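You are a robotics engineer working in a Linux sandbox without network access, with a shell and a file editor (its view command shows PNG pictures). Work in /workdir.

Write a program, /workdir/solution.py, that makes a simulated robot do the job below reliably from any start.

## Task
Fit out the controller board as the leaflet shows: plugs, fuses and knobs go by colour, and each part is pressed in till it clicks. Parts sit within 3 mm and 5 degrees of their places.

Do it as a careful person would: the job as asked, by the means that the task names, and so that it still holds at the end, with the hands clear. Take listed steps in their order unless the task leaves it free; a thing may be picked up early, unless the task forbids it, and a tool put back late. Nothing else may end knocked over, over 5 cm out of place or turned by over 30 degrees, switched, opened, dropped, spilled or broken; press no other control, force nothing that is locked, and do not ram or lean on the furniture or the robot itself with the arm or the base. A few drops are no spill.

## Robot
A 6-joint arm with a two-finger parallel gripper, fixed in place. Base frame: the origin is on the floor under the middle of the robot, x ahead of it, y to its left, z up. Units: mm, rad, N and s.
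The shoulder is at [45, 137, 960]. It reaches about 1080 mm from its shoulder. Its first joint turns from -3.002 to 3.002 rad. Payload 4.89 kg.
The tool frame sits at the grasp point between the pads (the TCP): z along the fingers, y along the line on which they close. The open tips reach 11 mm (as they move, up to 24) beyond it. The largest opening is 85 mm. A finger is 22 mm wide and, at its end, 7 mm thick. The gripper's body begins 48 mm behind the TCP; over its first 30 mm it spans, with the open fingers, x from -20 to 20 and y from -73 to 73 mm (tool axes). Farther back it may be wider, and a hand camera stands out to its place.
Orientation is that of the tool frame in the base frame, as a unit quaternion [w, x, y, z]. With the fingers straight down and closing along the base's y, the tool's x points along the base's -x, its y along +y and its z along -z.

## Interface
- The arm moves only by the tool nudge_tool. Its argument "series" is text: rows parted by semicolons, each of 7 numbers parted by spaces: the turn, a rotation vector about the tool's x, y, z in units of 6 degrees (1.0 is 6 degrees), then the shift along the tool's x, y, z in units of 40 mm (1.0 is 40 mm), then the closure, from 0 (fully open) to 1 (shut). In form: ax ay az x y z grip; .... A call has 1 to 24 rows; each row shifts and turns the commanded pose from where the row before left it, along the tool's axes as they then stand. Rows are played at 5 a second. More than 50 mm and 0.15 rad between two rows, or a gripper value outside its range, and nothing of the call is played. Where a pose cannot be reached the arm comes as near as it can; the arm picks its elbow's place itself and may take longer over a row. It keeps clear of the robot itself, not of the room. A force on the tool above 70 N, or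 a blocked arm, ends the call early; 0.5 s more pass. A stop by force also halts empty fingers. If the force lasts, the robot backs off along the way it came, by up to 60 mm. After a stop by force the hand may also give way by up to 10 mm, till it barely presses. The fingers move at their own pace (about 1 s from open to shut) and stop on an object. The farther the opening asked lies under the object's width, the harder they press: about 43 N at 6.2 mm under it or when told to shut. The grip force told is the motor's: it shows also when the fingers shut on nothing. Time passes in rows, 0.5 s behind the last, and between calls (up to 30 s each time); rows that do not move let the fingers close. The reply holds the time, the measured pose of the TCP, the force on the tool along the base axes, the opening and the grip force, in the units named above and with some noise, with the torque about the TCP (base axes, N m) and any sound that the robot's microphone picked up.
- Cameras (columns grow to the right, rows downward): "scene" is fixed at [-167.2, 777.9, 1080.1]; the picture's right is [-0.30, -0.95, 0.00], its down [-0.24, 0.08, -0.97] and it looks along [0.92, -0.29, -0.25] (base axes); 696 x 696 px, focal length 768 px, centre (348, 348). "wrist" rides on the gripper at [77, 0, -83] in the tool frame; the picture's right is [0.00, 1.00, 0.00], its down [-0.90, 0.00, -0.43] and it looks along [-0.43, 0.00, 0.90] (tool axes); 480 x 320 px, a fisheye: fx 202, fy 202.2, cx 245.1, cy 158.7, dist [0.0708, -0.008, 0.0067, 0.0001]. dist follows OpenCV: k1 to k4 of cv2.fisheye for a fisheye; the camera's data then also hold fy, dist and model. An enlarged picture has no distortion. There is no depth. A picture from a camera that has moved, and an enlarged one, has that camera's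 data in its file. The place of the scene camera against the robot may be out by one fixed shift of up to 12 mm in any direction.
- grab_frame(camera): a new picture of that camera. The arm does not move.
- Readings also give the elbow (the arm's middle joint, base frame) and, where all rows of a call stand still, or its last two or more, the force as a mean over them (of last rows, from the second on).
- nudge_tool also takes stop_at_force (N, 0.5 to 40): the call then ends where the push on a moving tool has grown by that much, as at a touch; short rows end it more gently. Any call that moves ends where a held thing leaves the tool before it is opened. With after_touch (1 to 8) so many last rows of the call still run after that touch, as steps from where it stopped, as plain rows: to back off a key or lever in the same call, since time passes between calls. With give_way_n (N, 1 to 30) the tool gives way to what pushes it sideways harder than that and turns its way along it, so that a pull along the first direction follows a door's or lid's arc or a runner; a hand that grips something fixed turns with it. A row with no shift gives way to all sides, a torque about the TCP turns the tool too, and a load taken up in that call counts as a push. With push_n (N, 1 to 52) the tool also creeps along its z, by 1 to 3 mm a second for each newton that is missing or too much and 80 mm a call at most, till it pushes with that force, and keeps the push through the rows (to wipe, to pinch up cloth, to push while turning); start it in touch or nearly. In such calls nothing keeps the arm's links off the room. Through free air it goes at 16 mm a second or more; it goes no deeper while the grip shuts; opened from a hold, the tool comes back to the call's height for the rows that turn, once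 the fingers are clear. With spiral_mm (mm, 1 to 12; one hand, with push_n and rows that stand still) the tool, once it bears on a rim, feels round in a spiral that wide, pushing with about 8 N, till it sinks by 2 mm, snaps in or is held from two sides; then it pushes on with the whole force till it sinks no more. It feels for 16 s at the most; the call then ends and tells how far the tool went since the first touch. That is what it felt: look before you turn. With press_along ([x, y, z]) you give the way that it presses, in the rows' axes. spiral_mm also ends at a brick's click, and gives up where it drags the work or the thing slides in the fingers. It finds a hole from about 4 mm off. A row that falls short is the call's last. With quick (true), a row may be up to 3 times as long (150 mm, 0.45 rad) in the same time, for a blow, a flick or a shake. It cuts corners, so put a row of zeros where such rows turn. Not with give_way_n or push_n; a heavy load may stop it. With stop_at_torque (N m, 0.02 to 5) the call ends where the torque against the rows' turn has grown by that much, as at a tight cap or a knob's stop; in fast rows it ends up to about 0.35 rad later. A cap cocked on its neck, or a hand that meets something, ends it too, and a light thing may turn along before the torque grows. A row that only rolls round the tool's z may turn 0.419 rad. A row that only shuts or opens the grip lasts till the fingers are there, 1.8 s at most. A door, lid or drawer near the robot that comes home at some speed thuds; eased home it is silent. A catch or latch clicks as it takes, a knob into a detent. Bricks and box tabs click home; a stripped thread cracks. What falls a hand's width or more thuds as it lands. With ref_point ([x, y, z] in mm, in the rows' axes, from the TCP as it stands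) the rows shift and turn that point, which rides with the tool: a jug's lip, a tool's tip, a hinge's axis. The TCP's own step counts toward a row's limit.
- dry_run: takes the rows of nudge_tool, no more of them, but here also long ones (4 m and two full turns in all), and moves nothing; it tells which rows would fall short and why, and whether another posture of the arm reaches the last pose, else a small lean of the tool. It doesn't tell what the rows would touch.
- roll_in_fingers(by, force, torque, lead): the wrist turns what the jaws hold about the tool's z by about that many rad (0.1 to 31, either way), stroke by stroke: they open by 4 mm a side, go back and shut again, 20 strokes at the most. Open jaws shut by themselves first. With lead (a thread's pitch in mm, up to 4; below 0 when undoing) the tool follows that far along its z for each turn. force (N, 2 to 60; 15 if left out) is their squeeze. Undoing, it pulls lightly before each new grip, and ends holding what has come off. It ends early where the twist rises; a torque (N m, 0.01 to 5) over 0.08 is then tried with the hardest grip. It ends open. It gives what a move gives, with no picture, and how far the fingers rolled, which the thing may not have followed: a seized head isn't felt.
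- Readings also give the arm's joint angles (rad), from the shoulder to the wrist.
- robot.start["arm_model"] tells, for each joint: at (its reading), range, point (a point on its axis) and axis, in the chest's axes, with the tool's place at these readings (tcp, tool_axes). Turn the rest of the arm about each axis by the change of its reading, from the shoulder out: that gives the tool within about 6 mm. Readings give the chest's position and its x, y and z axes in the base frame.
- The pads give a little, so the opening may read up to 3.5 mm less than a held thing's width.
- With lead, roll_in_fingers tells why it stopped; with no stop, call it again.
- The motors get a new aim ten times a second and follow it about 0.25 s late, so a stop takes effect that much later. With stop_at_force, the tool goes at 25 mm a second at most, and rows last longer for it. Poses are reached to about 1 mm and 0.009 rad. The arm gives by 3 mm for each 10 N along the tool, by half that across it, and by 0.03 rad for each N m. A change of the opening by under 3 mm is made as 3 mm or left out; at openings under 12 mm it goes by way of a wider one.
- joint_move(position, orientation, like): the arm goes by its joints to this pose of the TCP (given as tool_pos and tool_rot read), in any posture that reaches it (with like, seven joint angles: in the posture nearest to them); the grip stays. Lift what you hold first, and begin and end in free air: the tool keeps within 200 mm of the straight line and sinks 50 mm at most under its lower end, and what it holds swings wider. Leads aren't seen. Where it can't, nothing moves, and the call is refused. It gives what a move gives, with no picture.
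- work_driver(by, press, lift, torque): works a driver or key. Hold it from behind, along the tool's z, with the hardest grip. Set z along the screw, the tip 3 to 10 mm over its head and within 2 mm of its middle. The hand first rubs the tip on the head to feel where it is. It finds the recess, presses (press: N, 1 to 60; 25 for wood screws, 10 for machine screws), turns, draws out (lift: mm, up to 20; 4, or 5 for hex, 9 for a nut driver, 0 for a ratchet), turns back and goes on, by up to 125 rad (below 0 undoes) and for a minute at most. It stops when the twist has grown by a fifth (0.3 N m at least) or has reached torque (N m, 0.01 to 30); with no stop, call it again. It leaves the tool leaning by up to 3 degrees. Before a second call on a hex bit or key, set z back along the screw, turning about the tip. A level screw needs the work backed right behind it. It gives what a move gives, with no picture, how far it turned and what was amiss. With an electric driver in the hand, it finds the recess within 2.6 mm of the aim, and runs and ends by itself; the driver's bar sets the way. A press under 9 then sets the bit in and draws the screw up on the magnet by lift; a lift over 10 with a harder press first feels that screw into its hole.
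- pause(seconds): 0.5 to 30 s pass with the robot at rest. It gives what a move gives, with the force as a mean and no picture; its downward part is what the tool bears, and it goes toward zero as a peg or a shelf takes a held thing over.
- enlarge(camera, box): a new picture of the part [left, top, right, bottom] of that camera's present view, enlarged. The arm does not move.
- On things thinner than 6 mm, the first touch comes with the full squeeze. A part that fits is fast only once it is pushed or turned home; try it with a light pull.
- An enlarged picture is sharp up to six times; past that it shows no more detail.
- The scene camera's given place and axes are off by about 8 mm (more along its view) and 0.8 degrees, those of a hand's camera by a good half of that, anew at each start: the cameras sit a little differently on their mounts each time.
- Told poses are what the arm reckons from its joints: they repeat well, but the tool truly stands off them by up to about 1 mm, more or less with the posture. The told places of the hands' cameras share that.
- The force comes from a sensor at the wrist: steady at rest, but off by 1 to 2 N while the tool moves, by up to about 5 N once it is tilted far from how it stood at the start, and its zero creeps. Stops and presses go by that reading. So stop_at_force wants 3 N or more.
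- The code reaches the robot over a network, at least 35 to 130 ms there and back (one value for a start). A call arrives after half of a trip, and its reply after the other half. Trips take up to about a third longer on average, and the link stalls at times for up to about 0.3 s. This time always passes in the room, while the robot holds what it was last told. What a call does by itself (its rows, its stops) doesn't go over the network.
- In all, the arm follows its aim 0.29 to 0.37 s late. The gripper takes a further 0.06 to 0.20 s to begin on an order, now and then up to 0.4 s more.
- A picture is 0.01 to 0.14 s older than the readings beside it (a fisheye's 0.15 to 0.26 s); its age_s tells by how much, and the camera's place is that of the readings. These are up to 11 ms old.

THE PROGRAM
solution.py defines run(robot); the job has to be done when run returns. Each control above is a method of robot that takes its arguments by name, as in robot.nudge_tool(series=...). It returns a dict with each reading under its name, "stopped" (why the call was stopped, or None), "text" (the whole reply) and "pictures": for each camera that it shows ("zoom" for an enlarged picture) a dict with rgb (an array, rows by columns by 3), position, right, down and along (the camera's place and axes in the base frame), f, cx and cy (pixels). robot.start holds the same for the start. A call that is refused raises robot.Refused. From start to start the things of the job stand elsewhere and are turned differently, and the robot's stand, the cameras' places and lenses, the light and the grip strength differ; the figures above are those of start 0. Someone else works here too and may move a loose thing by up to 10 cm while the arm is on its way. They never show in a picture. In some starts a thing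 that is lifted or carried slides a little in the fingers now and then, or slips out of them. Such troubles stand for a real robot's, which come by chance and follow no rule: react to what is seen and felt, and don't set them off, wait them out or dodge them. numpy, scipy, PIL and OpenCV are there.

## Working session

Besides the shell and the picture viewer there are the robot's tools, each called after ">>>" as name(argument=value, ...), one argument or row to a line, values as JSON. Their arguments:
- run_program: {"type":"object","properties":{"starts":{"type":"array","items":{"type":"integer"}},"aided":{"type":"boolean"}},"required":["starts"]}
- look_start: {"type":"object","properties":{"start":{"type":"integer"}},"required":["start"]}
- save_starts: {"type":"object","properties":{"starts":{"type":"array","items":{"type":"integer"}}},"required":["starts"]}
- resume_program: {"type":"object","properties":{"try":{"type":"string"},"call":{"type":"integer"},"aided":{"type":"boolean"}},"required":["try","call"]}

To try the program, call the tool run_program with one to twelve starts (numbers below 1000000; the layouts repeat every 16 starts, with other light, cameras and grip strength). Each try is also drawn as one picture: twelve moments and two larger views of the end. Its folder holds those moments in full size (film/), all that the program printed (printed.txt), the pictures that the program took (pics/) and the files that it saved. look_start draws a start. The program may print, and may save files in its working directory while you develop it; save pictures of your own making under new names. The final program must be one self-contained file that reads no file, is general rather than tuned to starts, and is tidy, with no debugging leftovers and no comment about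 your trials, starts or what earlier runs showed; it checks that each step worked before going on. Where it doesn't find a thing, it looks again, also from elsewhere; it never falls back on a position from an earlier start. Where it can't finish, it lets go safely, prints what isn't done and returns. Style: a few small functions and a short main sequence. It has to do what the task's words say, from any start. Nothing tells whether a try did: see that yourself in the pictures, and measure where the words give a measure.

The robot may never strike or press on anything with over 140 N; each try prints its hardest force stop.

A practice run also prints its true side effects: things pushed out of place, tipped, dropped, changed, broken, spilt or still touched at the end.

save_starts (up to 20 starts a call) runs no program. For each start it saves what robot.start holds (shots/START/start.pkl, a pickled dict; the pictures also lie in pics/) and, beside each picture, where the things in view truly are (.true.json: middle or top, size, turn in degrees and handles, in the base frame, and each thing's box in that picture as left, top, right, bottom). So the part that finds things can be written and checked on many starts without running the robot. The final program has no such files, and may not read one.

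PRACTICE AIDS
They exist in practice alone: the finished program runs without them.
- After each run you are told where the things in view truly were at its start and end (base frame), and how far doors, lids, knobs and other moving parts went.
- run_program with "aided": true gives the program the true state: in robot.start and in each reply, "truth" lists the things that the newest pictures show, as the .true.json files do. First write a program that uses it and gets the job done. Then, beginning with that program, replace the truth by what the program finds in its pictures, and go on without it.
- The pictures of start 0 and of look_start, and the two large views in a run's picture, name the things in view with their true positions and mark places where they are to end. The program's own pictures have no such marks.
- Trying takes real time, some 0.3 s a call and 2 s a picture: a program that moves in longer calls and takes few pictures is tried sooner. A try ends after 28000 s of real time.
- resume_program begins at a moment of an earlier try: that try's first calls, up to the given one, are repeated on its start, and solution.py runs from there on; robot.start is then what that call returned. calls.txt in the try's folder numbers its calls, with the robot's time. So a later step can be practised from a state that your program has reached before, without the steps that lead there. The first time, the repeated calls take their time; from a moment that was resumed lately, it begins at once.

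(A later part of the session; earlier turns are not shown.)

```bash
cd /workdir/dev; cat src/27_find.py src/30_hand.py src/40_cell.py
```

```text
# ---------------------------------------------------------------- finding parts

RESTS = np.array([turn(Z, yaw) @ lie for lie, span in ((turn(X, 90), 360), (turn(Y, 90), 360), (np.eye(4), 180))
                  for yaw in range(0, span, 15)])
FLIPS = np.array([np.eye(4), turn(X, 180), *turn(Z, np.array([45, 90, 135])), *turn(Y, np.array([90, 270])), *turn(X, np.array([90, 270]))])
TUMBLES = pose(Rotation.random(700, random_state=0).as_matrix())
RANDOM = np.random.default_rng(0)


def in_the_open(points):
    """Whether points stand out of the holders and sockets."""
    return points[..., 2] > FITTINGS.under(points)[..., 0] - 1.5


def likeness(part, views, poses, blur):
    """How well the part, at each of the poses, explains the pictures' colours and edges. blur is in mm."""
    shape, total = part.rough, 0
    edges, points = shape.edges.astype(np.float32), moved(poses, shape.points)
    ground = np.where(poses[:, 2:3, 2] > 0.97, FLOOR.under(points)[..., 0], FITTINGS.under(points)[..., 0])
    sunk = (ground - points[..., 2] - 1.5).clip(0, 3).sum(1)
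    exposed = shape.exposed * in_the_open(points)
    skins = [(colour, skin.astype(np.float32), in_the_open(moved(poses, skin[:, :3]))) for colour, skin in shape.skins]
    for view in views:
        T = (inv(view.pose) @ poses).astype(np.float32)
        eyes = -(T[:, None, :3, 3] @ T[:, :3, :3])[:, 0]
        distance = norm(eyes, axis=1).mean()
        for colour, skin, bare in skins:
            facing = np.maximum(eyes @ skin[:, 3:].T - (skin[:, :3] * skin[:, 3:]).sum(1), 0) / distance
            total += (facing * bare * sample(view.shows(colour), view.pixels(T, skin[:, :3]))).sum(1)
        first, second = (eyes @ edges[:, i:i + 3].T > (edges[:, :3] * edges[:, i:i + 3]).sum(1) for i in (6, 9))
        at = view.pixels(T, edges[:, :3])
        x, y = np.moveaxis(view.pixels(T, edges[:, :3] + edges[:, 3:6]) - at, -1, 0)
        xx, xy, yy = np.moveaxis(sample(view.grain(max(1, round(blur * view.f / distance))), at), -1, 0)
        across = ((xx - yy) * (y * y - x * x) - 4 * xy * x * y) / (x * x + y * y + 1e-6)
        weight = np.where(edges[:, 12] > 0, first != second, first | second) * exposed * sample(view.free, at)
        total += 5 * shape.gap * (weight * (np.clip(across, 0, 1) - 0.25)).sum(1)
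    return total / max(len(views), 1) - 2 * shape.gap * sunk - 30 * (poses[:, 2, 2] < -0.8)


def climb(part, views, poses, spread, blurs):
    """Improves each pose by trying others round it, ever nearer. Gives the poses and their likeness, the best first."""
    middle = shift(*part.shape.middle)
    for round_, blur in enumerate(blurs):
        tries = RANDOM.normal(size=(len(poses), 48, 6)) * spread * 0.8 ** round_
        tries[:, 0] = 0
        scores = likeness(part, views, ((poses @ middle)[:, None] @ step(tries.reshape(-1, 6)).reshape(-1, 48, 4, 4) @ inv(middle)).reshape(-1, 4, 4), blur)
        best = np.take_along_axis(tries, np.argsort(-scores.reshape(-1, 48))[:, :5, None], 1)
        poses = poses @ middle @ step(np.average(best, 1, (4, 2, 2, 1, 1))) @ inv(middle)
    scores = likeness(part, views, poses, blurs[-1])
    return poses[np.argsort(-scores)], np.sort(scores)[::-1]


def sharpen(part, views, T, doubt=(3, 3, 3, 0.2, 0.2, 0.2)):
    """A nearby pose that lies exactly on the pictures' edges, and the share of the outline that does."""
    middle = shift(*part.shape.middle)
    shape = part.shape.with_edges(in_the_open(moved(T, part.shape.points)))
    x, share = fit_edges(shape, views, lambda x, view: inv(view.pose) @ T @ middle @ step(x) @ inv(middle),
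                         np.array(doubt), (12, 9, 7, 5, 4, 3, 3))
    return T @ middle @ step(x) @ inv(middle), share


def polish(part, views, poses):
    """The best pose near these or near their look-alikes: its likeness, the pose and its share of the outline."""
    middle, spread = shift(*part.shape.middle), np.array([2, 2, 2, 0.17, 0.17, 0.17])
    poses = climb(part, views, poses, spread, (1.5, 1.5, 1.5, 1, 1, 1))[0]
    poses = np.r_[poses[1:4], poses[0] @ middle @ FLIPS @ inv(middle)]
    poses = climb(part, views, poses, spread * 0.8, (1.5, 1.5, 1, 1, 1, 0.6, 0.6))[0]
    alike = abs(np.einsum("aij,bij->abj", poses[:, :3, :3], poses[:, :3, :3]) + (0, 0, 1)) > (0.95 * (part.kind is not knob), 0, 1.95)
    fits = [sharpen(part, views, T) for T in poses[~np.tril(alike.all(-1), -1).any(1)][:4]]
    scores = likeness(part, views, np.array([T for T, _ in fits]), 0.3)
    return (scores.max(), *fits[scores.argmax()])


def locate(part, views, spot):
    """The best pose of a part near a spot, however it lies."""
    views = [view for view in views if view.sees(spot)]
    if len(views) < 2:
        return -np.inf, None, 0
    rests = RESTS @ shift(*-part.shape.middle)
    rests = pose(at=np.outer(-moved(rests, part.rough.points)[..., 2].min(1), Z)) @ rests
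    floors = (PCB, PCB + 9) if on_board(spot) else (1, MAT + 1)
    offsets = pose(at=list(itertools.product((-6, 0, 6), (-6, 0, 6), floors)))
    poses = shift(*spot[:2], 0) @ offsets @ rests[:, None]
    scores = likeness(part, views, poses.reshape(-1, 4, 4), 2).reshape(poses.shape[:2])
    best = np.argsort(-scores.max(1))[:14]
    standing = [shift(*holder.middle[:2], MAT + 1) for holder in HOLDERS] + [raised(part.seat, 1), raised(part.seat, 8)]
    poses = [*poses[best, scores.argmax(1)[best]], *(T for T in standing if norm(T[:2, 3] - spot[:2]) < 14)]
    if part.pose is not None:
        poses.append(part.pose)
    if part.mishaps:
        poses.extend(tumbled(part, views, spot))
    return polish(part, views, np.array(poses))


def tumbled(part, views, spot):
    """The likeliest poses of a part that may have come to rest aslant, with its coloured bulk at a spot."""
    bulk = np.mean([solid.middle for solid in part.shape.solids if solid.colour == part.colour], 0)
    poses = (pose(at=spot + np.outer((-8, 0, 8), Z))[:, None] @ TUMBLES @ shift(*-bulk)).reshape(-1, 4, 4)
    poses = poses[np.argsort(-likeness(part, views, poses, 2.5))[:30]]
    return climb(part, views, poses, np.array([3, 3, 3, 0.15, 0.15, 0.15]), (2, 2, 2))[0][:8]


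def tint(colour, views, grid):
    """The share of the views in which points show a colour."""
    pixels = [view.pixels(inv(view.pose), grid) for view in views]
    level = sum(sample(view.shows(colour), at).clip(0) for view, at in zip(views, pixels))
    return level / np.maximum(sum(sample(view.free, at) for view, at in zip(views, pixels)), 1)


def spots(colour, views, bare):
    """Places that stand out in a colour, the clearest first. What the views of the bare board show does not count."""
    grid = np.stack(np.meshgrid(np.arange(-450, 390, 2.0), np.arange(-200, 260, 2.0), 0), -1)[:, :, 0]
    peaks = np.zeros(grid.shape[:2])
    for off, on in ((14, PCB + 6), (26, PCB + 16), (26, PCB + 28)):
        layer = np.dstack([grid[..., :2], np.where(on_board(grid), on, off)])
        level = (tint(colour, views, layer) - on_board(grid) * tint(colour, bare, layer)).clip(0)
        level = cv2.GaussianBlur(level, (0, 0), 3) - cv2.GaussianBlur(level, (0, 0), 10)
        grid[level > peaks], peaks = layer[level > peaks], np.maximum(peaks, level)
    tops = (peaks == cv2.dilate(peaks, np.ones((11, 11)))) & (peaks > 0.07)
    return grid[tops][np.argsort(-peaks[tops])]


def find(wanted, views, known, bare):
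    """Gives the wanted parts the poses that the pictures bear out best, clear of the known parts."""
    found, taken = [], [part.middle for part in known]
    for colour in dict.fromkeys(part.colour for part in wanted):
        kinds = {part.name: part for part in wanted if part.colour == colour}
        places = [spot for spot in spots(colour, views, bare) if all(norm((spot - middle)[:2]) > 10 for middle in taken)]
        for spot, part in itertools.product(places[:12], kinds.values()):
            score, T, share = locate(part, views, spot)
            if score > 0 and on_board(spot):
                score -= max(0, likeness(part, [view for view in bare if view.sees(spot)], T[None], 0.3)[0])
            if score > 0:
                misses = sum(norm(moved(T, part.shape.middle) - miss) < 12 for miss in part.misses)
                found.append((score * share * 0.2 ** misses, T, part.name))
    for score, T, name in sorted(found, key=lambda entry: -entry[0]):
        part = next((part for part in wanted if part.name == name and part.pose is None), None)
        if part and all(norm(moved(T, part.shape.middle) - middle) > 14 for middle in taken):
            part.pose = T
            taken.append(part.middle)
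            note("found", name, part.middle.round(), round(score))  # dev
# ---------------------------------------------------------------- the arm and its hand

DOWN = turn(Y, 180)


class Trouble(Exception):
    """A step did not work out."""


def tip(width):
    """How far the fingertips reach beyond the TCP: they swing on an arc."""
    return np.sqrt(57.15 ** 2 - (width / 2 - 6.2) ** 2) - 33.15


@functools.cache
def fingers(width):
    """Pads and their backings, in the tool frame."""
    end = tip(width)
    return Shape([Solid(size, end - 37.5, end - short, (0, side * (width / 2 + out))) for side in (-1, 1)
                  for size, out, short in (((22, 6.5), 3.25, 0), ((14.5, 7), 10, 6.5))], gap=2)


@functools.cache
def body(width):
    """Points on the rest of the hand: knuckles, links, housing, plug box and camera."""
    solids = [*(Solid((28, 30), tip(width) - 60, tip(width) - 36.5, (0, side * (width / 2 + 15))) for side in (-1, 1)),
              Solid((40, min(width + 84, 146)), -55, -35), Solid((40, 146), -100, -55), Solid(80, -200, -100),
              Solid((24, 34), -120, -83, (-42, 0)), Solid((34, 30), -115, -81, (80, 0))]
    return np.array([row[:3] for solid in solids for row in (*solid.edges(9), *solid.skin(18))])


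class Hand:
    """Moves the tool. Poses are given in the work frame, which is the base frame until the board is found."""

    def __init__(self, robot):
        self.robot, self.reading, self.frame, self.closure, self.clicks = robot, robot.start, np.eye(4), 0.0, 0
        self.lens = robot.start["pictures"]["wrist"]
        self.camera, self.camera_error = inv(self.pose) @ camera_pose(self.lens), np.eye(4)
        model = robot.start["arm_model"]
        points, across = np.array(model["point"] + [model["tcp"]]), np.array(model["axis"][1])
        self.side, self.inset = (points[6] - points[[0, 4]]) @ across
        points -= np.outer((points - points[0]) @ across, across)
        self.shoulder = points[1] + robot.start["chest position"]
        self.arm = norm(points[1] - points[3]) + norm(points[3] - points[4])
        self.wrist = norm(np.cross(points[5] - points[7], model["axis"][6]))
        self.length = abs((points[5] - points[7]) @ model["axis"][6])

    @property
    def pose(self):
        w, x, y, z = self.reading["tool_rot"]
        return inv(self.frame) @ pose(Rotation.from_quat([x, y, z, w]).as_matrix(), self.reading["tool_pos"])

    @property
    def width(self):
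        return self.reading["gripper_width"]

    def posture(self, T, spare=True):
        """For tool poses: whether the arm reaches them, its last joint's angle and the middles of its wrist joints.
        With spare, some room is left for corrections."""
        T = self.frame @ T
        axis = T[..., :3, 2]
        second = T[..., :3, 3] - self.length * axis
        out = second - self.shoulder
        swing = np.arctan2(out[..., 1], out[..., 0]) - np.arcsin(np.minimum(self.side / norm(out[..., :2], axis=-1), 1))
        across = np.stack([-np.sin(swing), np.cos(swing), 0 * swing], -1)
        link = np.cross(across, axis)
        bend = norm(link, axis=-1)
        link = link / np.maximum(bend, 1e-9)[..., None]
        first = second + self.wrist * link
        stretch = norm(first - self.inset * across - self.shoulder, axis=-1)
        roll = np.arctan2(-(link * T[..., :3, 1]).sum(-1), (link * T[..., :3, 0]).sum(-1))
        fine = (stretch < self.arm - 5 - 8 * spare) & (stretch > 300) & (bend > 0.28 + 0.07 * spare) & (abs(roll) < 2.995 - 0.05 * spare)
        joints = np.stack([second, first, first - self.inset * across], -2)
        return fine, roll, moved(inv(self.frame), joints)

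    def way(self, *poses, stride=48, sweep=0.14):
        """Steps through poses: straight, and rolling the way round that the last joint allows."""
        steps = []
        for start, goal in zip(poses, poses[1:]):
            ends = []
            for T in (start, goal):
                axis = np.cross(-Z, T[:3, 2])
                lean = axis * np.arctan2(norm(axis), -T[2, 2]) / max(norm(axis), 1e-9)
                upright = Rotation.from_rotvec(-lean).as_matrix() @ T[:3, :3] @ DOWN[:3, :3]
                ends.append(np.r_[T[:3, 3], lean, np.arctan2(upright[1, 0], upright[0, 0])])
            change = ends[1] - ends[0]
            rolled = self.posture(start)[1] - self.posture(goal)[1]
            change[6] += 2 * np.pi * np.round((rolled - change[6]) / (2 * np.pi))
            count = int(max(norm(change[:3]) / stride, (norm(change[3:6]) + abs(change[6])) / sweep)) + 1
            q = ends[0] + np.outer(np.arange(1, count + 1) / count, change)
            steps.append(step(q[:, :6]) @ turn(Z, np.degrees(q[:, 6])) @ DOWN)
        return np.concatenate(steps)

    def follow(self, poses, rest=2, **options):
        """Plays poses as rows, then rests; tells why it was stopped, if it was."""
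        poses = np.array([self.pose, *poses])
        steps = unstep(inv(poses[:-1]) @ poses[1:]) if len(poses) > 1 else []
        rows = [[*s[3:] / np.radians(6), *s[:3] / 40, self.closure] for s in [*steps, *np.zeros((rest, 6))]]
        for first in range(0, len(rows), 24):
            series = ";".join(" ".join(f"{value:.5f}" for value in row) for row in rows[first:first + 24])
            self.reading = self.robot.nudge_tool(series=series, **options)
            self.clicks += self.reading.get("heard", "").count("snap")
            trace(self, len(rows), options)  # dev
            if self.reading["stopped"]:
                break
        return self.reading["stopped"]

    def go(self, goal, stride=48, **options):
        return self.follow(self.way(self.pose, goal, stride=stride), **options)

    def open_to(self, width):
        closure = float(np.clip(1 - width / 85, 0, 1))
        if closure != self.closure:
            self.closure = closure
            self.follow([], rest=1)

    def enlarge(self, point, half):
        """An enlarged picture round a point, as the hand camera sees it now."""
        x, y, z = moved(inv(self.pose @ self.camera @ self.camera_error), point)
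        lens, angle = self.lens, np.arctan2(np.hypot(x, y), z)
        radius = lens["f"] * angle * np.polyval([*lens["dist"][::-1], 1], angle ** 2)
        centre = np.array([lens["cx"], lens["cy"]]) + radius * np.array([x, y]) / max(np.hypot(x, y), 1e-9)
        centre = np.clip(centre, half, np.array(lens["rgb"].shape[1::-1]) - half).astype(int)
        box = [int(value) for value in (*centre - half, *centre + half)]
        return View(self.robot.enlarge(camera="wrist", box=box)["pictures"]["zoom"], inv(self.frame), self.camera_error)
# ---------------------------------------------------------------- moving about and looking

CARRY = 70
MARGINS = (0.5, 1.5, 3, 7)
SLANTS = np.array([turn(Z, round_) @ turn(Y, slant) @ turn(Z, roll) @ DOWN for slant in range(0, 71, 10)
                   for round_ in range(0, 360, 20 if slant else 360) for roll in range(0, 360, 15)])


class Cell:
    """The hand, and what is known of the table."""

    def __init__(self, robot):
        self.hand, self.parts, self.move = Hand(robot), kit(), None  # move: the one under way, if a part is held
        self.leaflet, self.bare, self.surveys, self.astray = shift(115, 118, 0) @ turn(X, -30), None, 0, True
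        self.map()

    def map(self, *without):
        """Renews the relief from the parts' poses."""
        parts = [(solid, part.pose) for part in self.parts if part.pose is not None and part not in without for solid in part.shape.solids]
        self.relief = Relief(FLOORS + HOLDERS + BOARD.solids + BYSTANDERS, [(LEAFLET.solids[0], self.leaflet), *parts], MARGINS)

    def room(self, poses, width, spare=True):
        """Whether the arm reaches these poses with its wrist and the hand's body clear of everything."""
        fine, _, joints = self.hand.posture(poses, spare)
        round_joint = 62 * np.array([-Z, Y, (Y - Z) / 2 ** 0.5, (X - Z) / 2 ** 0.5, (-X - Z) / 2 ** 0.5])
        wrist = (joints[:, :, None] + round_joint).reshape(len(poses), -1, 3)
        fine &= (wrist[..., 2] > self.relief.under(wrist)[..., -1]).all(1)
        fine[fine] = self.relief.gaps(poses[fine], body(round(width)))[:, -1] > 5
        return fine

    def route(self, start, goal, width, held):
        """A way between two poses that passes over everything on the table, low if a part is held; or None."""
        hand, points = self.hand, np.r_[fingers(round(width)).points[::4], body(round(width)), held]

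        def lifted(poses, height):
            return pose(at=np.outer(np.maximum(0, height - moved(poses, points)[..., 2].min(1)), Z)) @ poses

        middle = shift(0, -60, 100) @ turn(Z, 90) @ DOWN
        for detour, height in itertools.product(([], [middle]), (32, 50, 72, 110) if len(held) else (CARRY, 110)):
            ends = lifted(np.array([start, *detour, goal]), height)
            over = lifted(np.r_[ends[:1], hand.way(*ends, stride=14, sweep=0.046)], height)
            if self.room(over[1:], width, False).all() and (self.relief.gaps(over[1:], points)[:, -1] > 7).all():
                return np.r_[hand.way(start, over[0]), over[3::3], over[-1:], hand.way(over[-1], goal)]
        return None

    def travel(self, goals):
        """Goes to the first of these poses to which there is a way, and tells which it was."""
        for index, goal in enumerate(goals):
            way = self.route(self.hand.pose, goal, self.hand.width, self.move.held if self.move else np.zeros((0, 3)))
            if way is not None:
                stopped = self.hand.follow(way, rest=3)
                if stopped:
                    raise Trouble(stopped)
                return index
        raise Trouble("there is no way there")

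    def look(self, point, side, distance=175, half=40):
        """An enlarged picture of a point, taken from as near to a direction as can be."""
        hand = self.hand
        hand.open_to(85)
        sight = hand.camera @ turn(X, half / 7)
        poses = np.concatenate([shift(*point) @ SLANTS @ shift(0, 0, -far) @ inv(sight) for far in (distance, distance + 60)])
        off = np.arccos(np.clip(-(poses @ sight)[:, :3, 2] @ side / norm(side), -1, 1))
        swing = norm(poses[:, :3, 2] - hand.pose[:3, 2], axis=1) + abs(hand.posture(poses)[1] - hand.posture(hand.pose)[1])
        cost = off + 0.05 * swing + 0.15 * (1 + poses[:, 2, 2]) + np.repeat((0, 0.25), len(SLANTS))
        chunks = (chunk[self.room(chunk, 85)] for chunk in np.array_split(poses[np.argsort(cost)], 40))
        goals = (T for chunk in chunks for T in chunk[self.relief.gaps(chunk, fingers(85).points[::4])[:, -1] > 25])
        self.travel(itertools.islice(goals, 60))
        return self.picture(point, half)

    def picture(self, point, half):
        view = self.hand.enlarge(point, half)
        view.cover(fingers(round(self.hand.width)).solids, self.hand.pose)
        return view

    def cover_fitted(self, views, sought=None):
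        """Leaves the fitted parts out of pictures, but not where a sought part's colour shows in front of them."""
        for view, part in itertools.product(views, self.parts):
            if part.done:
                distinct = sought and any(sought.colour in group and part.colour not in group for group in AKIN)
                view.cover(part.shape.solids, part.seat, COLOURS[sought.colour] if distinct else ())
```

```bash
cd /workdir/dev; cat src/45_survey.py src/50_plan.py
```

```text
# ---------------------------------------------------------------- learning where things are

def green_patches(view):
    """Outlines of the green patches in a picture, the largest first."""
    red, green, blue = cv2.split(view.soft ** 2)
    mask = cv2.morphologyEx(((green > 1.25 * red) & (green > 1.1 * blue) & (green > 0.1)).astype(np.uint8), cv2.MORPH_CLOSE, np.ones((9, 9)))
    outlines = cv2.findContours(mask, cv2.RETR_EXTERNAL, cv2.CHAIN_APPROX_NONE)[0]
    return [outline[:, 0] for outline in sorted(outlines, key=cv2.contourArea, reverse=True)[:3]]


def find_board(hand, height=772):
    """Sets the work frame roughly, from a look down on the green board. height is a first guess."""
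    hand.frame = np.eye(4)
    scene = View(hand.robot.grab_frame(camera="scene")["pictures"]["scene"])
    spots = [scene.on_level(patch, height).mean(0) for patch in green_patches(scene)]
    for spot in spots + [turn(Z, angle)[:3, 0] * 750 + height * Z for angle in (35, 15, 55, -5)]:
        facing = turn(Z, np.degrees(np.arctan2(spot[1], spot[0])))
        above = shift(*spot) @ facing @ shift(-80, 0, 250) @ DOWN
        if not hand.posture(above)[0] or hand.go(above, rest=3):
            continue
        view = hand.enlarge(spot, 100)
        for patch in green_patches(view):
            middle, sides, angle = cv2.minAreaRect(view.on_level(patch, height)[:, :2].astype(np.float32))
            scale = np.sqrt(214 * 144 / max(np.prod(sides), 1))
            if abs(scale - 1) < 0.25 and abs(max(sides) * scale - 214) < 12:
                eye = view.pose[:3, 3]
                frame = shift(*eye + (np.r_[middle, height] - eye) * scale - PCB * Z) @ turn(Z, angle + 90 * (sides[0] < sides[1]))
                hand.frame = frame @ turn(Z, 180 * (frame[:3, 1] @ facing[:3, 0] < 0))
                return
    raise Trouble("the board was not found")


def toward(bearing, slant):
    return (turn(Z, bearing) @ turn(Y, slant))[:3, 2]


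def calibrate(cell):
    """Finds the board's exact pose and the hand camera's true place on the tool from views all round."""
    sights = ((-60, -90, 50), (60, -90, 0), (60, -20, 50), (-60, 0, 20), (0, 70, 30), (60, 130, 30), (-60, 180, 50), (60, 200, 10))
    views = [cell.look((x, 0, PCB), toward(bearing, slant), 220, 70) for x, bearing, slant in sights]
    cell.cover_fitted(views)

    def board(x):
        return shift(*x[6:9]) @ turn(Z, x[9])

    doubt = np.array([6, 6, 6, 0.01, 0.01, 0.01, 10, 10, 10, 3])
    for slide in (44, 30, 0):
        x, share = fit_edges(BOARD, views, lambda x, view: inv(view.pose @ step(x[:6])) @ board(x), doubt, (8, 8, 6, 4, 3, 3), slide)
        cell.hand.frame, cell.hand.camera_error = cell.hand.frame @ board(x), cell.hand.camera_error @ step(x[:6])
        for view in views:
            view.pose = inv(board(x)) @ view.pose @ step(x[:6])
        note("calibrate", x[:3], x[3:6] * 1000, share, cell.hand.frame[:3, 3])  # dev
    return share > 0.65


def find_leaflet(cell, views):
    def leaflet(x, along):
        return shift(along + x[0], 119 + x[1], 0) @ turn(Z, x[2]) @ turn(X, -30)

    views = [view for view in views if view.pose[1, 3] > 0]
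    fits = [(*fit_edges(LEAFLET, views, lambda x, view: inv(view.pose) @ leaflet(x, along), np.array([4, 3, 1]), (8, 6, 4, 3)), along)
            for along in range(95, 140, 5)]
    x, share, along = max(fits, key=lambda fit: fit[1])
    cell.leaflet = leaflet(x, along)
    note("leaflet", cell.leaflet[:3, 3], x[2], [round(fit[1], 2) for fit in fits])  # dev


def survey(cell, sought):
    """Looks for a part, and for others that are not where they were: first round where it was lost, then all over
    the table, each time from other places."""
    rows = [[(x, y, 10) for x in np.arange(first, last, 116) + 29 * (cell.surveys % 3)] for y, first, last in
            ((-115, -390, 380), (0, -322, 380), (105, -390, 380), (195, -360, -100))]
    points = [point for i, points in enumerate(rows) for point in points[::(-1) ** i]]
    if sought.lost is not None:
        points = [point for point in points if norm((point - sought.lost)[:2]) < 185]
    side = toward(130 * cell.surveys, 12 * (cell.surveys > 0))
    cell.surveys, sought.lost = cell.surveys + 1, None
    views = [cell.look(point, side, 260, 85) for point in points]
    keep("survey", views, sought)  # dev
    if cell.bare is None:
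        cell.bare = views
        find_leaflet(cell, views)
    for view in views:
        view.cover(LEAFLET.solids, cell.leaflet)
    cell.cover_fitted(views, sought)
    for part in cell.parts:
        if part.pose is not None and not part.done and gone(part, views):
            part.pose = None
    find([part for part in cell.parts if part.pose is None], views, [part for part in cell.parts if part.pose is not None], cell.bare)
    cell.map()


def gone(part, views):
    views = [view for view in views if view.sees(part.middle)]
    note("still", part.name, len(views), len(views) and sharpen(part, views, part.pose)[1], likeness(part, views, part.pose[None], 1)[0])  # dev
    return len(views) > 1 and (likeness(part, views, part.pose[None], 1)[0] < 50 or sharpen(part, views, part.pose)[1] < 0.3)


def inspect(cell, part):
    """Looks at a part from close by for its exact pose; tells whether it is there."""
    spot = part.middle
    foot = np.degrees(np.arctan2(-part.pose[1, 2], -part.pose[0, 2])) if part.pose[2, 2] < 0.9 else 180
    foot += 35 * part.mishaps
    views = [cell.look(spot, toward(foot + bearing, slant)) for bearing, slant in ((120, 30), (240, 30), (0, 45))]
    keep("inspect0", views, part) if part.mishaps else 0  # dev
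    cell.cover_fitted(views, part)
    score, T, share = locate(part, views, spot)
    note("inspect", part.name, spot.round(), round(max(score, -999)), round(share, 2), T is not None and unstep(inv(part.pose) @ T))  # dev
    keep("inspect", views, part, T)  # dev
    if score < 150 or share < 0.35:
        part.pose, part.lost = None, spot
        part.misses.append(spot)
        return False
    part.pose = max(T @ part.looks, key=lambda T: (T * part.pose)[:3, :3].sum())
    return True
# ---------------------------------------------------------------- choosing a grip

WIDER, LOOSER = 7, 5  # how much more than its width the fingers open to take a part, and to leave it
ACROSS, DEEP = np.arange(-24, 25), np.arange(-20, 20)


class Move:
    """A part taken with a grip (the tool's pose in its frame) at one pose and left at another."""

    def __init__(self, cost, part, width, grip, start, goal):
        self.cost, self.part, self.width, self.start, self.goal = cost, part, width, start, goal
        self.grip = self.planned = grip

    @property
    def held(self):
        return moved(inv(self.grip), self.part.rough.points)

    @property
    def fits(self):
        return norm(self.goal[:3, 3] - self.part.seat[:3, 3]) < 5


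def face(shape, axis):
    """The width across an axis, and points on what the pads can meet there, with their weights."""
    lowest, rows = (shape.middles - shape.halves)[:, axis].min(), []
    for solid in shape.solids:
        if (solid.middle - solid.half)[axis] < lowest + 0.4:
            half = solid.half * (np.arange(3) != axis)
            if solid.round:
                half[:2] = np.minimum(half[:2], 2.5)
            points = solid.middle + list(itertools.product(*(spaced(-h, h, 1) for h in half)))
            points[:, axis] = shape.middle[axis]
            rows.append(np.c_[points, np.full(len(points), max(1, 4 / max(1, round(2 * np.sort(half)[1]))))])
    return round(shape.size[axis]), np.concatenate(rows)[:, :3], np.concatenate(rows)[:, 3]


def pad_places(part, frame, width, points, weights):
    """Grips in a given orientation, and the cost of their holding little of the part."""
    across, _, deep = moved(inv(frame), points).T
    areas = weights * np.clip((11 - abs(across - ACROSS[:, None])) / 1.2, 0, 1) @ np.clip((DEEP - deep[:, None]) / 1.2, 0, 1)
    across, deep = np.meshgrid(ACROSS, DEEP, indexing="ij")
    bite = cv2.distanceTransform((areas > 1).astype(np.uint8), cv2.DIST_L2, 5) + np.where(areas > 1, 0, -9)
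    fine = (areas > 8) & (bite > 1.5) & (deep - moved(inv(frame), part.rough.points)[:, 2].min() < 36)
    fine &= (areas < 70) | ((across % 2 == 0) & (deep % 2 == 0))
    grips = frame @ pose(at=np.c_[across[fine], 0 * across[fine], deep[fine] - tip(width)])
    return grips, 2 * np.exp(-areas[fine] / 10) + 5 / areas[fine] + 10 * np.exp(-bite[fine])


def upward(T):
    """The steepest way up that runs along the pads."""
    up = Z - T[:3, 1] * T[2, 1]
    return up / norm(up)


def finger_cost(relief, poses, widths, rises=(0,)):
    """The cost of the fingers coming near things at these poses, and on the way up from them."""
    points = np.concatenate([fingers(width).points + rise * upward(poses[0]) @ poses[0, :3, :3] for width in widths for rise in rises])
    heights = points @ poses[0, 2, :3]
    gaps = relief.gaps(poses, points[heights < heights.min() + 32])
    return np.where(gaps[:, 0] > 0.4, np.exp(-gaps.clip(0) / 0.8) @ (0.8, 0.5, 0.15, 0.02), np.inf)


def posture_cost(cell, poses, width, spare=True):
    """The cost of leaning and rolling the tool; infinite where arm or hand have no room."""
    usable = (poses[..., 2, 2] < -0.35) & (abs(poses[..., 2, 1]) < 0.75)
    if usable.any():
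        usable[usable] = cell.room(poses[usable], width + WIDER, spare)
    return np.where(usable, 0.1 * np.arccos(-poses[..., 2, 2].clip(-1, 1)) ** 2 + 0.01 * cell.hand.posture(poses)[1] ** 2, np.inf)


def moves(cell, part, start, goals, stride, seated):
    """The best move for each orientation of the fingers on the part, from a pose to one of the goals."""
    starts = start[None]
    if part.kind is knob:
        starts = start @ turn(Z, np.degrees(np.arctan2(-start[2, 0], start[2, 1])) + np.arange(0, 360, 30))
    for axis in (0, 2) if part.kind is knob else (0, 1, 2):
        width, points, weights = face(part.shape, axis)
        square = shift(*points.mean(0)) @ (turn(Z, 90), np.eye(4), turn(X, 90))[axis] @ DOWN
        frames = (square @ turn(Y, np.arange(-180, 180, stride))[:, None] @ turn(Z, np.array([0, 180]))).reshape(-1, 4, 4)
        takes, leaves = (posture_cost(cell, poses @ frames[:, None] @ shift(0, 0, -tip(width) - 4), width) for poses in (starts, goals))
        eyes = goals @ frames[:, None] @ (0.6, 0, -0.8, 0)
        leaves += 1.5 * np.maximum(0, 0.6 - eyes[..., 2]) * seated  # the camera sees a socket best from above
        for frame, take, leave in zip(frames, takes, leaves):
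            if np.isfinite(take.min() + leave.min()):
                grips, costs = pad_places(part, frame, width, points, weights)
                take = finger_costs(cell, starts, take, grips, (width, width + WIDER), (0, 10))
                fine = np.isfinite(take.min(0))
                leave = finger_costs(cell, goals, leave, grips[fine], (width, width + LOOSER), (0,))
                costs = (costs + take.min(0))[fine] + leave.min(0) + 0.3 * (axis == 2)
                if np.isfinite(costs).any():
                    best = costs.argmin()
                    yield Move(costs[best], part, width, grips[fine][best], starts[take[:, fine][:, best].argmin()], goals[leave[:, best].argmin()])


def finger_costs(cell, poses, costs, grips, widths, rises):
    """A table of costs, by the part's pose and by grip. Only the four cheapest poses are gone into."""
    table = np.full((len(poses), len(grips)), np.inf)
    for i in np.argsort(costs)[:4]:
        if np.isfinite(costs[i]) and len(grips):
            table[i] = costs[i] + finger_cost(cell.relief, poses[i] @ grips, widths, rises)
    return table


def plan(cell, part, start, goal, stride=5):
    """The best move of a part to a goal that the arm can make, or None."""
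    options = moves(cell, part, start, raised(goal, 1) @ part.spins, stride, goal is part.seat)
    for move in sorted(options, key=lambda move: move.cost + RANDOM.uniform(0, 0.25 * part.mishaps))[:20]:
        ends = np.array([move.start, move.goal]) @ move.grip
        if cell.room(ends, move.width + WIDER).all() and cell.route(*ends, move.width, move.held) is not None:
            return move
    return None


def free_spots(cell, near, radius):
    """Level places with room round them, rather away from the table's edge."""
    grid = np.stack(np.meshgrid(np.arange(-330, 301, 2.0), np.arange(-196, 91, 2.0), 0), -1)[:, :, 0]
    grid[..., 2] = cell.relief.under(grid)[..., 1]
    level = (cv2.morphologyEx(grid[..., 2], cv2.MORPH_GRADIENT, np.ones((3, 3))) < 0.5) & (grid[..., 2] < MAT + 1)
    room = 2 * cv2.distanceTransform(np.pad(level, 1).astype(np.uint8), cv2.DIST_L2, 3)[1:-1, 1:-1]
    grid, worth = grid.reshape(-1, 3), np.minimum(room, radius).ravel()
    worth -= (norm(grid - near, axis=1) + norm(grid - (0, -100, 0), axis=1)) / 60 + (-100 - grid[:, 1]).clip(0) / 6
    for _ in range(3):
        spot = grid[worth.argmax()]
        worth[norm(grid - spot, axis=1) < 100] = -np.inf
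        yield spot


def rests(cell, part, near, *more):
    """Poses in which a part can be laid aside: the ways in which it lies firmly, and more."""
    lies = {fuse: [turn(X, 90)], card: [turn(X, 90)], knob: [np.eye(4), turn(X, 90)], transformer: [np.eye(4), turn(X, 90)]}
    lies = lies.get(part.kind, [turn(X, 90), np.eye(4), turn(X, 90) @ turn(Z, 90)])
    for spot, lie, yaw in itertools.product(free_spots(cell, near, norm(part.shape.size) / 2 + 10), [*lies, *more], (0, -60, 60, -120, 120, 180)):
        T = turn(Z, yaw) @ lie @ shift(*-part.shape.middle)
        yield shift(*spot - moved(T, part.rough.points)[:, 2].min() * Z) @ T


def next_move(cell, part):
    """The move to a part's seat; or, where that is awkward, to a place from which it is easier; or None."""
    fair = (1.9 if part.kind is fuse else 1.0) + 0.3 * part.shifts
    cell.map(part)
    best = plan(cell, part, part.pose, part.seat)
    cost = best.cost if best else 20
    for rest in itertools.takewhile(lambda _: cost > fair, rests(cell, part, part.middle)):
        first = plan(cell, part, part.pose, rest, 15)
        if first and first.cost < cost:
            second = plan(cell, part, rest, part.seat)
            both = max(first.cost, second.cost if second else 10) + 0.2
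            if both < cost:
                best, cost = first, both
    return best


def open_goals(cell, move, goals):
    """Those of the goals at which a held part can be left, the easiest first."""
    poses = goals @ move.grip
    costs = posture_cost(cell, poses, move.width, False)
    for i in np.flatnonzero(np.isfinite(costs)):
        costs[i] += finger_cost(cell.relief, raised(poses[i], 2)[None], (move.width, move.width + LOOSER))[0]
    return goals[np.argsort(costs)[:np.isfinite(costs).sum()]]


def shoves(cell, part):
    """Ways to push a part into more room with the shut fingertips, the best first: the tool's first pose and its travel."""
    points, tips = moved(part.pose, part.rough.points), fingers(0).points
    ring = np.array([part.middle + turn(Z, angle)[:3, 0] * radius for angle in range(0, 360, 10) for radius in (12, 18, 24, 30)])
    found = []
    for angle, length in itertools.product(range(0, 360, 15), (12, 24, 36)):
        heading = shift(*part.middle) @ turn(Z, angle)
        way = pose(at=np.outer(np.arange(0, length + 1, 2), heading[:3, 0]))
        gaps, end = cell.relief.gaps(way, points)[:, 0], part.middle + way[-1, :3, 3]
        if gaps.min() < min(gaps[0], 0) - 1.5 or not (end[0] < 350 and -175 < end[1]):
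            continue
        crowding = (cell.relief.under(moved(way[-1], ring))[:, 0] - points[:, 2].min() - 1).clip(0, 3).mean()
        for roll, aside in itertools.product((0, 90, 180, 270), (-10, -5, 0, 5, 10)):
            T = heading @ shift(0, aside, 0) @ turn(Z, roll) @ DOWN
            back, front = moved(inv(heading), points), moved(inv(heading) @ T, tips[tips[:, 2] > tip(0) - 15])
            back = back[abs(back[:, 1] - aside) < np.ptp(front[:, 1]) / 2]
            if len(back):
                T = shift(*heading[:3, 0] * (back[:, 0].min() - front[:, 0].max() - 2)) @ T
                T = raised(T, 0.7 - cell.relief.gaps(way @ T, tips)[:, 1].min())
                bite = part.middle[2] + back[:, 2].max() - T[2, 3] + tip(0)
                if bite > 1.5 and cell.room(way[[0, -1]] @ T, 0).all():
                    found.append((crowding + 2 / bite + 0.02 * abs(aside) + RANDOM.uniform(0, 0.1 * part.mishaps), T, way[-1]))
    return [entry[1:] for entry in sorted(found, key=lambda entry: entry[0])]
```

```bash
cd /workdir/dev; cat src/60_act.py src/90_run.py; cat lab.py; cat xdrop.py
```

```text
# ---------------------------------------------------------------- taking, fitting and leaving

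HOVER = 21
SLIDES = pose(at=[(x, 0, z) for x in np.arange(-10, 11, 2.5) for z in np.arange(-7.5, 13, 2.5)])


def take(cell, move):
    """Grips a part."""
    hand, part = cell.hand, move.part
    hand.open_to(move.width + WIDER)
    up = upward(move.start @ move.grip)
    cell.travel([shift(*28 * up) @ move.start @ move.grip])
    view = cell.picture(part.middle, 45)
    seen, share = sharpen(part, [view], move.start, (0.7, 0.7, 0.7, 0.02, 0.02, 0.02))
    note("before", round(share, 2), moved(seen, part.shape.middle) - part.middle)  # dev
    keep("before", [view], part, seen)  # dev
    if share < 0.3:
        raise Trouble("the part has moved")
    goal = seen @ move.grip
    hand.go(shift(*12 * up) @ goal, stride=5, stop_at_force=6) or hand.go(raised(goal, -0.5), stride=2.5, stop_at_force=5)
    if norm(hand.pose[:3, 3] - goal[:3, 3]) > 2.5:
        raise Trouble("something is in the fingers' way")
    hand.open_to(0)
    note("gripped", hand.width, unstep(inv(goal) @ hand.pose))  # dev
    if not -3.5 < hand.width - move.width < 1.5:
        raise Trouble("the grip missed")
    move.grip = move.grip @ step(unstep(inv(goal) @ hand.pose) * (1, 0, 1, 0, 1, 0))
    cell.move, part.pose = move, None


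def lift(hand):
    stopped = hand.go(shift(*16 * upward(hand.pose)) @ hand.pose, stride=6, rest=0)
    if stopped:
        raise Trouble(stopped)


def see_grip(cell, wary):
    """Corrects the grip by a picture of the held part. Gives the picture, and how far the part has slid."""
    hand, move = cell.hand, cell.move
    part, expected = move.part, hand.pose @ inv(move.grip)
    view = cell.picture(moved(expected, part.shape.middle) - 8 * Z, 55)
    seen, share = sharpen(part, [view], expected, (1, 1, 1, 0.008, 0.008, 0.008))
    shares = [share]  # dev
    if wary or share < 0.5:
        fits = [sharpen(part, [view], T, (1, 1, 1, 0.025, 0.025, 0.025)) for T in hand.pose @ SLIDES @ inv(move.grip)]
        best = max(fits, key=lambda fit: fit[1] - 0.015 * norm((fit[0] - expected)[:, 3]))
        shares.append(best[1])  # dev
        if best[1] > max(share + 0.1, 0.65):
            seen, share = best
    note("in hand", [round(float(s), 2) for s in shares], unstep(inv(expected) @ seen) * (1, 1, 1, 57, 57, 57))  # dev
    keep("hand", [view], part, seen)  # dev
    if share < 0.35 or not -3.5 < hand.width - move.width < 1.5:
        raise Trouble("the part does not sit in the fingers as it should")
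    move.grip = inv(seen) @ hand.pose
    view.cover(part.shape.solids, seen)
    return view, norm((seen - expected)[:, 3])


def see_seat(cell, view):
    """Where the board round the held part's seat shows against where it was thought to be; the frame follows half way."""
    cell.cover_fitted([view])
    near = BOARD.with_edges(norm(BOARD.points - cell.move.part.seat[:3, 3], axis=1) < 48)
    x, share = fit_edges(near, [view], lambda x, view: inv(view.pose) @ shift(*x), np.array([1, 1, 0.4]))
    note("board", round(share, 2), x)  # dev
    keep("board", [view], None, shift(*x))  # dev
    if share < 0.3:
        cell.astray = True
        raise Trouble("the board is not where it was")
    cell.hand.frame = cell.hand.frame @ shift(*x[:2] / 2, 0)
    return shift(*x[:2] / 2, x[2])


def hover(cell, goals, height=HOVER):
    """Brings the held part over the first of the goals that the arm can get to."""
    move = cell.move
    move.goal = goals[cell.travel(raised(goal, height) @ move.grip for goal in goals)]


def push(hand, depth, force):
    hand.go(raised(hand.pose, -depth - 0.55 * force), stride=1.6, stop_at_force=force)


def press_in(cell, seat, force):
    """Lowers the held part until it bears, and presses it if it has found its way in; tells whether it clicked home."""
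    hand, entry = cell.hand, cell.move.part.entry
    goal, clicks = seat @ cell.move.grip, hand.clicks

    def height():
        return hand.pose[2, 3] - goal[2, 3]

    hand.follow([*hand.way(hand.pose, raised(goal, 13), stride=2), *hand.way(raised(goal, 13), raised(goal, -3), stride=1.2)], stop_at_force=4)
    note("touch", hand.pose[:3, 3] - goal[:3, 3])  # dev
    if entry < height() < entry + 4 and hand.width > 3:  # feel round for the way in, bearing lightly
        low = raised(goal, height() - 2.5)
        hand.follow([*(shift(*turn(Z, 45 * i)[:3, 0] * (0.8 + 0.04 * i)) @ low for i in range(17)), low])
        hand.go(raised(goal, -3), stride=1.2, stop_at_force=4)
        note("felt", hand.pose[:3, 3] - goal[:3, 3])  # dev
    if height() < entry and hand.width > 3:
        push(hand, height(), force)
        note("pressed", hand.pose[:3, 3] - goal[:3, 3], hand.clicks - clicks)  # dev
    return hand.clicks > clicks


def insert(cell):
    """Fits the held part into its socket, looking and trying again where it does not go in."""
    hand, move = cell.hand, cell.move
    part = move.part
    hover(cell, [move.goal])
    for attempt, aside in enumerate((0, 0, 1.5, -1.5)):
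        view, slid = see_grip(cell, attempt > (part.kind is transformer))
        if slid > 3:
            hover(cell, open_goals(cell, move, raised(part.seat, 1) @ part.spins))
            view, slid = see_grip(cell, False)
        seat = see_seat(cell, view) @ raised(move.goal, -1)
        sight = (view.pose - seat)[:2, 3]
        if press_in(cell, shift(*aside * sight / norm(sight), 0) @ seat, part.force + 2 * attempt):
            return
        if hand.go(raised(seat, HOVER + 1) @ move.grip, stride=5) or hand.width < 3:
            raise Trouble("the part was lost over its socket")
        if part.kind is transformer:  # its pins cannot be seen from above, and fit only one way round
            move.grip = turn(Z, 90) @ move.grip
            hover(cell, open_goals(cell, move, raised(part.seat, 1) @ part.spins))
    raise Trouble("the part does not go in")


def set_down(cell, goals):
    """Leaves the held part on the table."""
    hand, move = cell.hand, cell.move
    hover(cell, goals, 26)
    hand.go(raised(move.goal, 5) @ move.grip, stride=3, stop_at_force=4) or hand.go(raised(move.goal, -4) @ move.grip, stride=1.5, stop_at_force=3)
    move.part.pose = hand.pose @ inv(move.grip)
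    move.part.shifts += 1


def shove(cell, part):
    """Pushes a part to where the fingers have more room round it."""
    hand, options = cell.hand, shoves(cell, part)[:20]
    hand.open_to(0)
    start, travel = options[cell.travel(raised(T, 35) for T, _ in options)]
    note("shove", start[:3, 3], travel[:3, 3])  # dev
    if not hand.go(start, stride=2.5, stop_at_force=4):
        hand.go(travel @ start, stride=2.5, stop_at_force=5)
        part.pose = shift(*(hand.pose - start)[:2, 3], 0) @ part.pose
    let_go(cell)


def let_go(cell):
    """Opens the fingers a little and draws them out upward."""
    hand = cell.hand
    if cell.move or hand.closure == 1 and hand.width > 1:
        hand.open_to(max(hand.width, cell.move.width if cell.move else 0) + LOOSER)
    cell.move = None
    lowest = moved(hand.pose, fingers(round(hand.width)).points)[:, 2].min()
    if lowest < CARRY:
        hand.go(shift(*min(CARRY - lowest, 30) * upward(hand.pose)) @ hand.pose, stride=8, rest=0)
    cell.map()


def recover(cell):
    """Frees the hand after trouble: a part that it still holds is laid aside."""
    hand, move = cell.hand, cell.move
    if move and hand.width > 3:
        move.grip = move.planned
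        places = rests(cell, move.part, hand.pose[:3, 3], pose(move.start[:3, :3]))
        goals = np.array([raised(place, 1) @ look for place in places for look in move.part.looks])
        try:
            set_down(cell, [*open_goals(cell, move, goals)[:12], move.start])
        except Trouble as trouble:
            note("TROUBLE aside", trouble)  # dev
            if hand.width > 3:
                hand.go(raised(hand.pose, -100), stride=4, stop_at_force=4)
    if move:
        move.part.lost = hand.pose[:3, 3]
    let_go(cell)
# ---------------------------------------------------------------- the job

def orient(cell):
    """Finds the board, or finds it again."""
    old = cell.hand.frame
    if not (cell.surveys and calibrate(cell)):
        find_board(cell.hand)
        if not (calibrate(cell) or calibrate(cell)):
            raise Trouble("the board does not look as it should")
    if cell.surveys:
        cell.leaflet = inv(cell.hand.frame) @ old @ cell.leaflet
    cell.astray = False
    cell.map()


def advance(cell, part):
    """Takes the next step with a part: finds it, fits it, or makes that easier."""
    if cell.astray:
        orient(cell)
    if part.pose is None or not inspect(cell, part):
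        return survey(cell, part)
    move, sunk = next_move(cell, part), part.sunk
    note("move", part.name, move and (round(float(move.cost), 2), bool(move.fits), move.width, move.goal[:3, 3].round(), [round(np.degrees(np.arccos(-(T @ move.grip)[2, 2]))) for T in (move.start, move.goal)], round(float((move.goal @ move.grip)[2, 0]), 1)))  # dev
    if move is None or move.cost > 2.3 and part.mishaps % 2:
        part.mishaps += 1
        return shove(cell, part)
    take(cell, move)
    if sunk:
        push(cell.hand, 2, part.force)
    else:
        lift(cell.hand)
        meddle(cell)  # dev
        insert(cell) if move.fits else set_down(cell, [move.goal])
    if sunk or move.fits:
        part.pose, part.done = part.seat, True
    let_go(cell)


def fit(cell, part):
    """Goes on with a part until it is in, or cannot be found, or will not go."""
    unseen = 0
    for _ in range(24):
        try:
            advance(cell, part)
        except Trouble as trouble:
            note("TROUBLE", part.name, trouble)  # dev
            part.mishaps += 1
            recover(cell)
        unseen = unseen + 1 if part.pose is None else 0
        if part.done or unseen > 4:
            return


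def run(robot):
    cell = Cell(robot)
    CELL.append(cell)  # dev
    for part in cell.parts:
        fit(cell, part)
    print("Not done:", [part.name for part in cell.parts if not part.done])
    print(cell.hand.reading["time_s"], time.process_time(), [part.mishaps for part in cell.parts], cell.surveys)  # dev
import sys,pickle,time,glob,os,json
sys.path.insert(0,'/workdir/dev')
for _f in sorted(glob.glob('/workdir/dev/src/*.py')): exec(compile(open(_f).read(),_f,'exec'))
np.set_printoptions(precision=2,suppress=True,linewidth=150)
def say(h,msg=''):
    r=h.reading; extra={k:v for k,v in r.items() if k in('heard',) or k.startswith('out of')}
    print(f"{r['time_s']:.1f} {msg} p={h.pose[:3,3]} F={inv(h.frame)[:3,:3]@r['wrist_force']} w={h.width} g={r['finger_force']} {(r['stopped'] or '')[:50]} {extra or ''}")
def pack(v): return dict(pose=v.pose,f=v.f,centre=v.centre,png=cv2.imencode('.png',v.rgb)[1],free=cv2.imencode('.png',v.free.astype(np.uint8))[1],tag=getattr(v,'tag',None))
def unpack(d):
    T=d['pose']; v=View(dict(right=T[:3,0],down=T[:3,1],along=T[:3,2],position=T[:3,3],f=d['f'],cx=d['centre'][0]+.5,cy=d['centre'][1]+.5,rgb=cv2.imdecode(d['png'],1)))
    v.free=cv2.imdecode(d['free'],0); v.tag=d['tag']; return v
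def draw(v,shape,T,crop=None,size=None,im=None,col=(255,0,255)):
    C=inv(v.pose)@T; P,D=shape.outline(inv(C)[:3,3]); im=v.rgb.copy() if im is None else im; uv=v.pixels(C,P)
    if crop:
        c=v.pixels(C,shape.middle); k=size/(2*crop); A=np.array([[k,0,size/2-k*c[0]],[0,k,size/2-k*c[1]]]); im=cv2.warpAffine(im,A,(size,size),flags=cv2.INTER_CUBIC); uv=uv*k+A[:,2]
    for p in np.clip(uv,-1e4,1e4): cv2.circle(im,tuple(int(q) for q in np.round(p*16)),10,col,-1,cv2.LINE_AA,4)
    return im
def truth(s): return json.load(open('/workdir/shots/%d/pics/000_scene.true.json'%(s%16)))['things']
CELL=[]; LOG=[None]; KEPT=[0]
def _log(*a):
    if not CELL: return
    if LOG[0] is None: LOG[0]=open('log.txt','w')
    print('%6.1f'%CELL[0].hand.reading['time_s'],*a,file=LOG[0],flush=True)
def note(*a): _log(*a)
def trace(h,n,options):
    r=h.reading; _log('      .',n,{k:v for k,v in options.items() if k!='press_along'} or '',h.pose[:3,3],'F',inv(h.frame)[:3,:3]@r['wrist_force'],'w',h.width,(r['stopped'] or '')[:70],{k:v for k,v in r.items() if k=='heard' or k.startswith('out of')} or '')
def keep(tag,views,part=None,T=None):
    if not CELL: return
    KEPT[0]+=1; c=CELL[0]; _log('      keep',KEPT[0],tag)
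    pickle.dump(dict(tag=tag,views=[pack(v) for v in views],part=part and c.parts.index(part),T=T,hand=c.hand.pose,frame=c.hand.frame,leaflet=c.leaflet,poses=[p.pose for p in c.parts],done=[p.done for p in c.parts]),open('k%03d.pkl'%KEPT[0],'wb'))
def meddle(cell): pass
exec(open('/workdir/dev/lab.py').read())
DROPPED=[]; _R=np.random.default_rng(int(os.getcwd().split('start')[-1]))
def meddle(cell):
    move=cell.move; part=move.part; hand=cell.hand
    if not move.fits or part in DROPPED or part.mishaps: return
    DROPPED.append(part)
    way=cell.route(hand.pose, raised(move.goal,HOVER)@move.grip, hand.width, move.held)
    if way is None: return
    over=[i for i,T in enumerate(way) if on_board((T@inv(move.grip))[:3,3])]
    hand.follow(way[:_R.choice(over)+1],rest=0)
    hand.open_to(move.width+8); hand.go(shift(*25*upward(hand.pose))@hand.pose,rest=0); hand.open_to(0)
    raise Trouble('TEST DROP')
```

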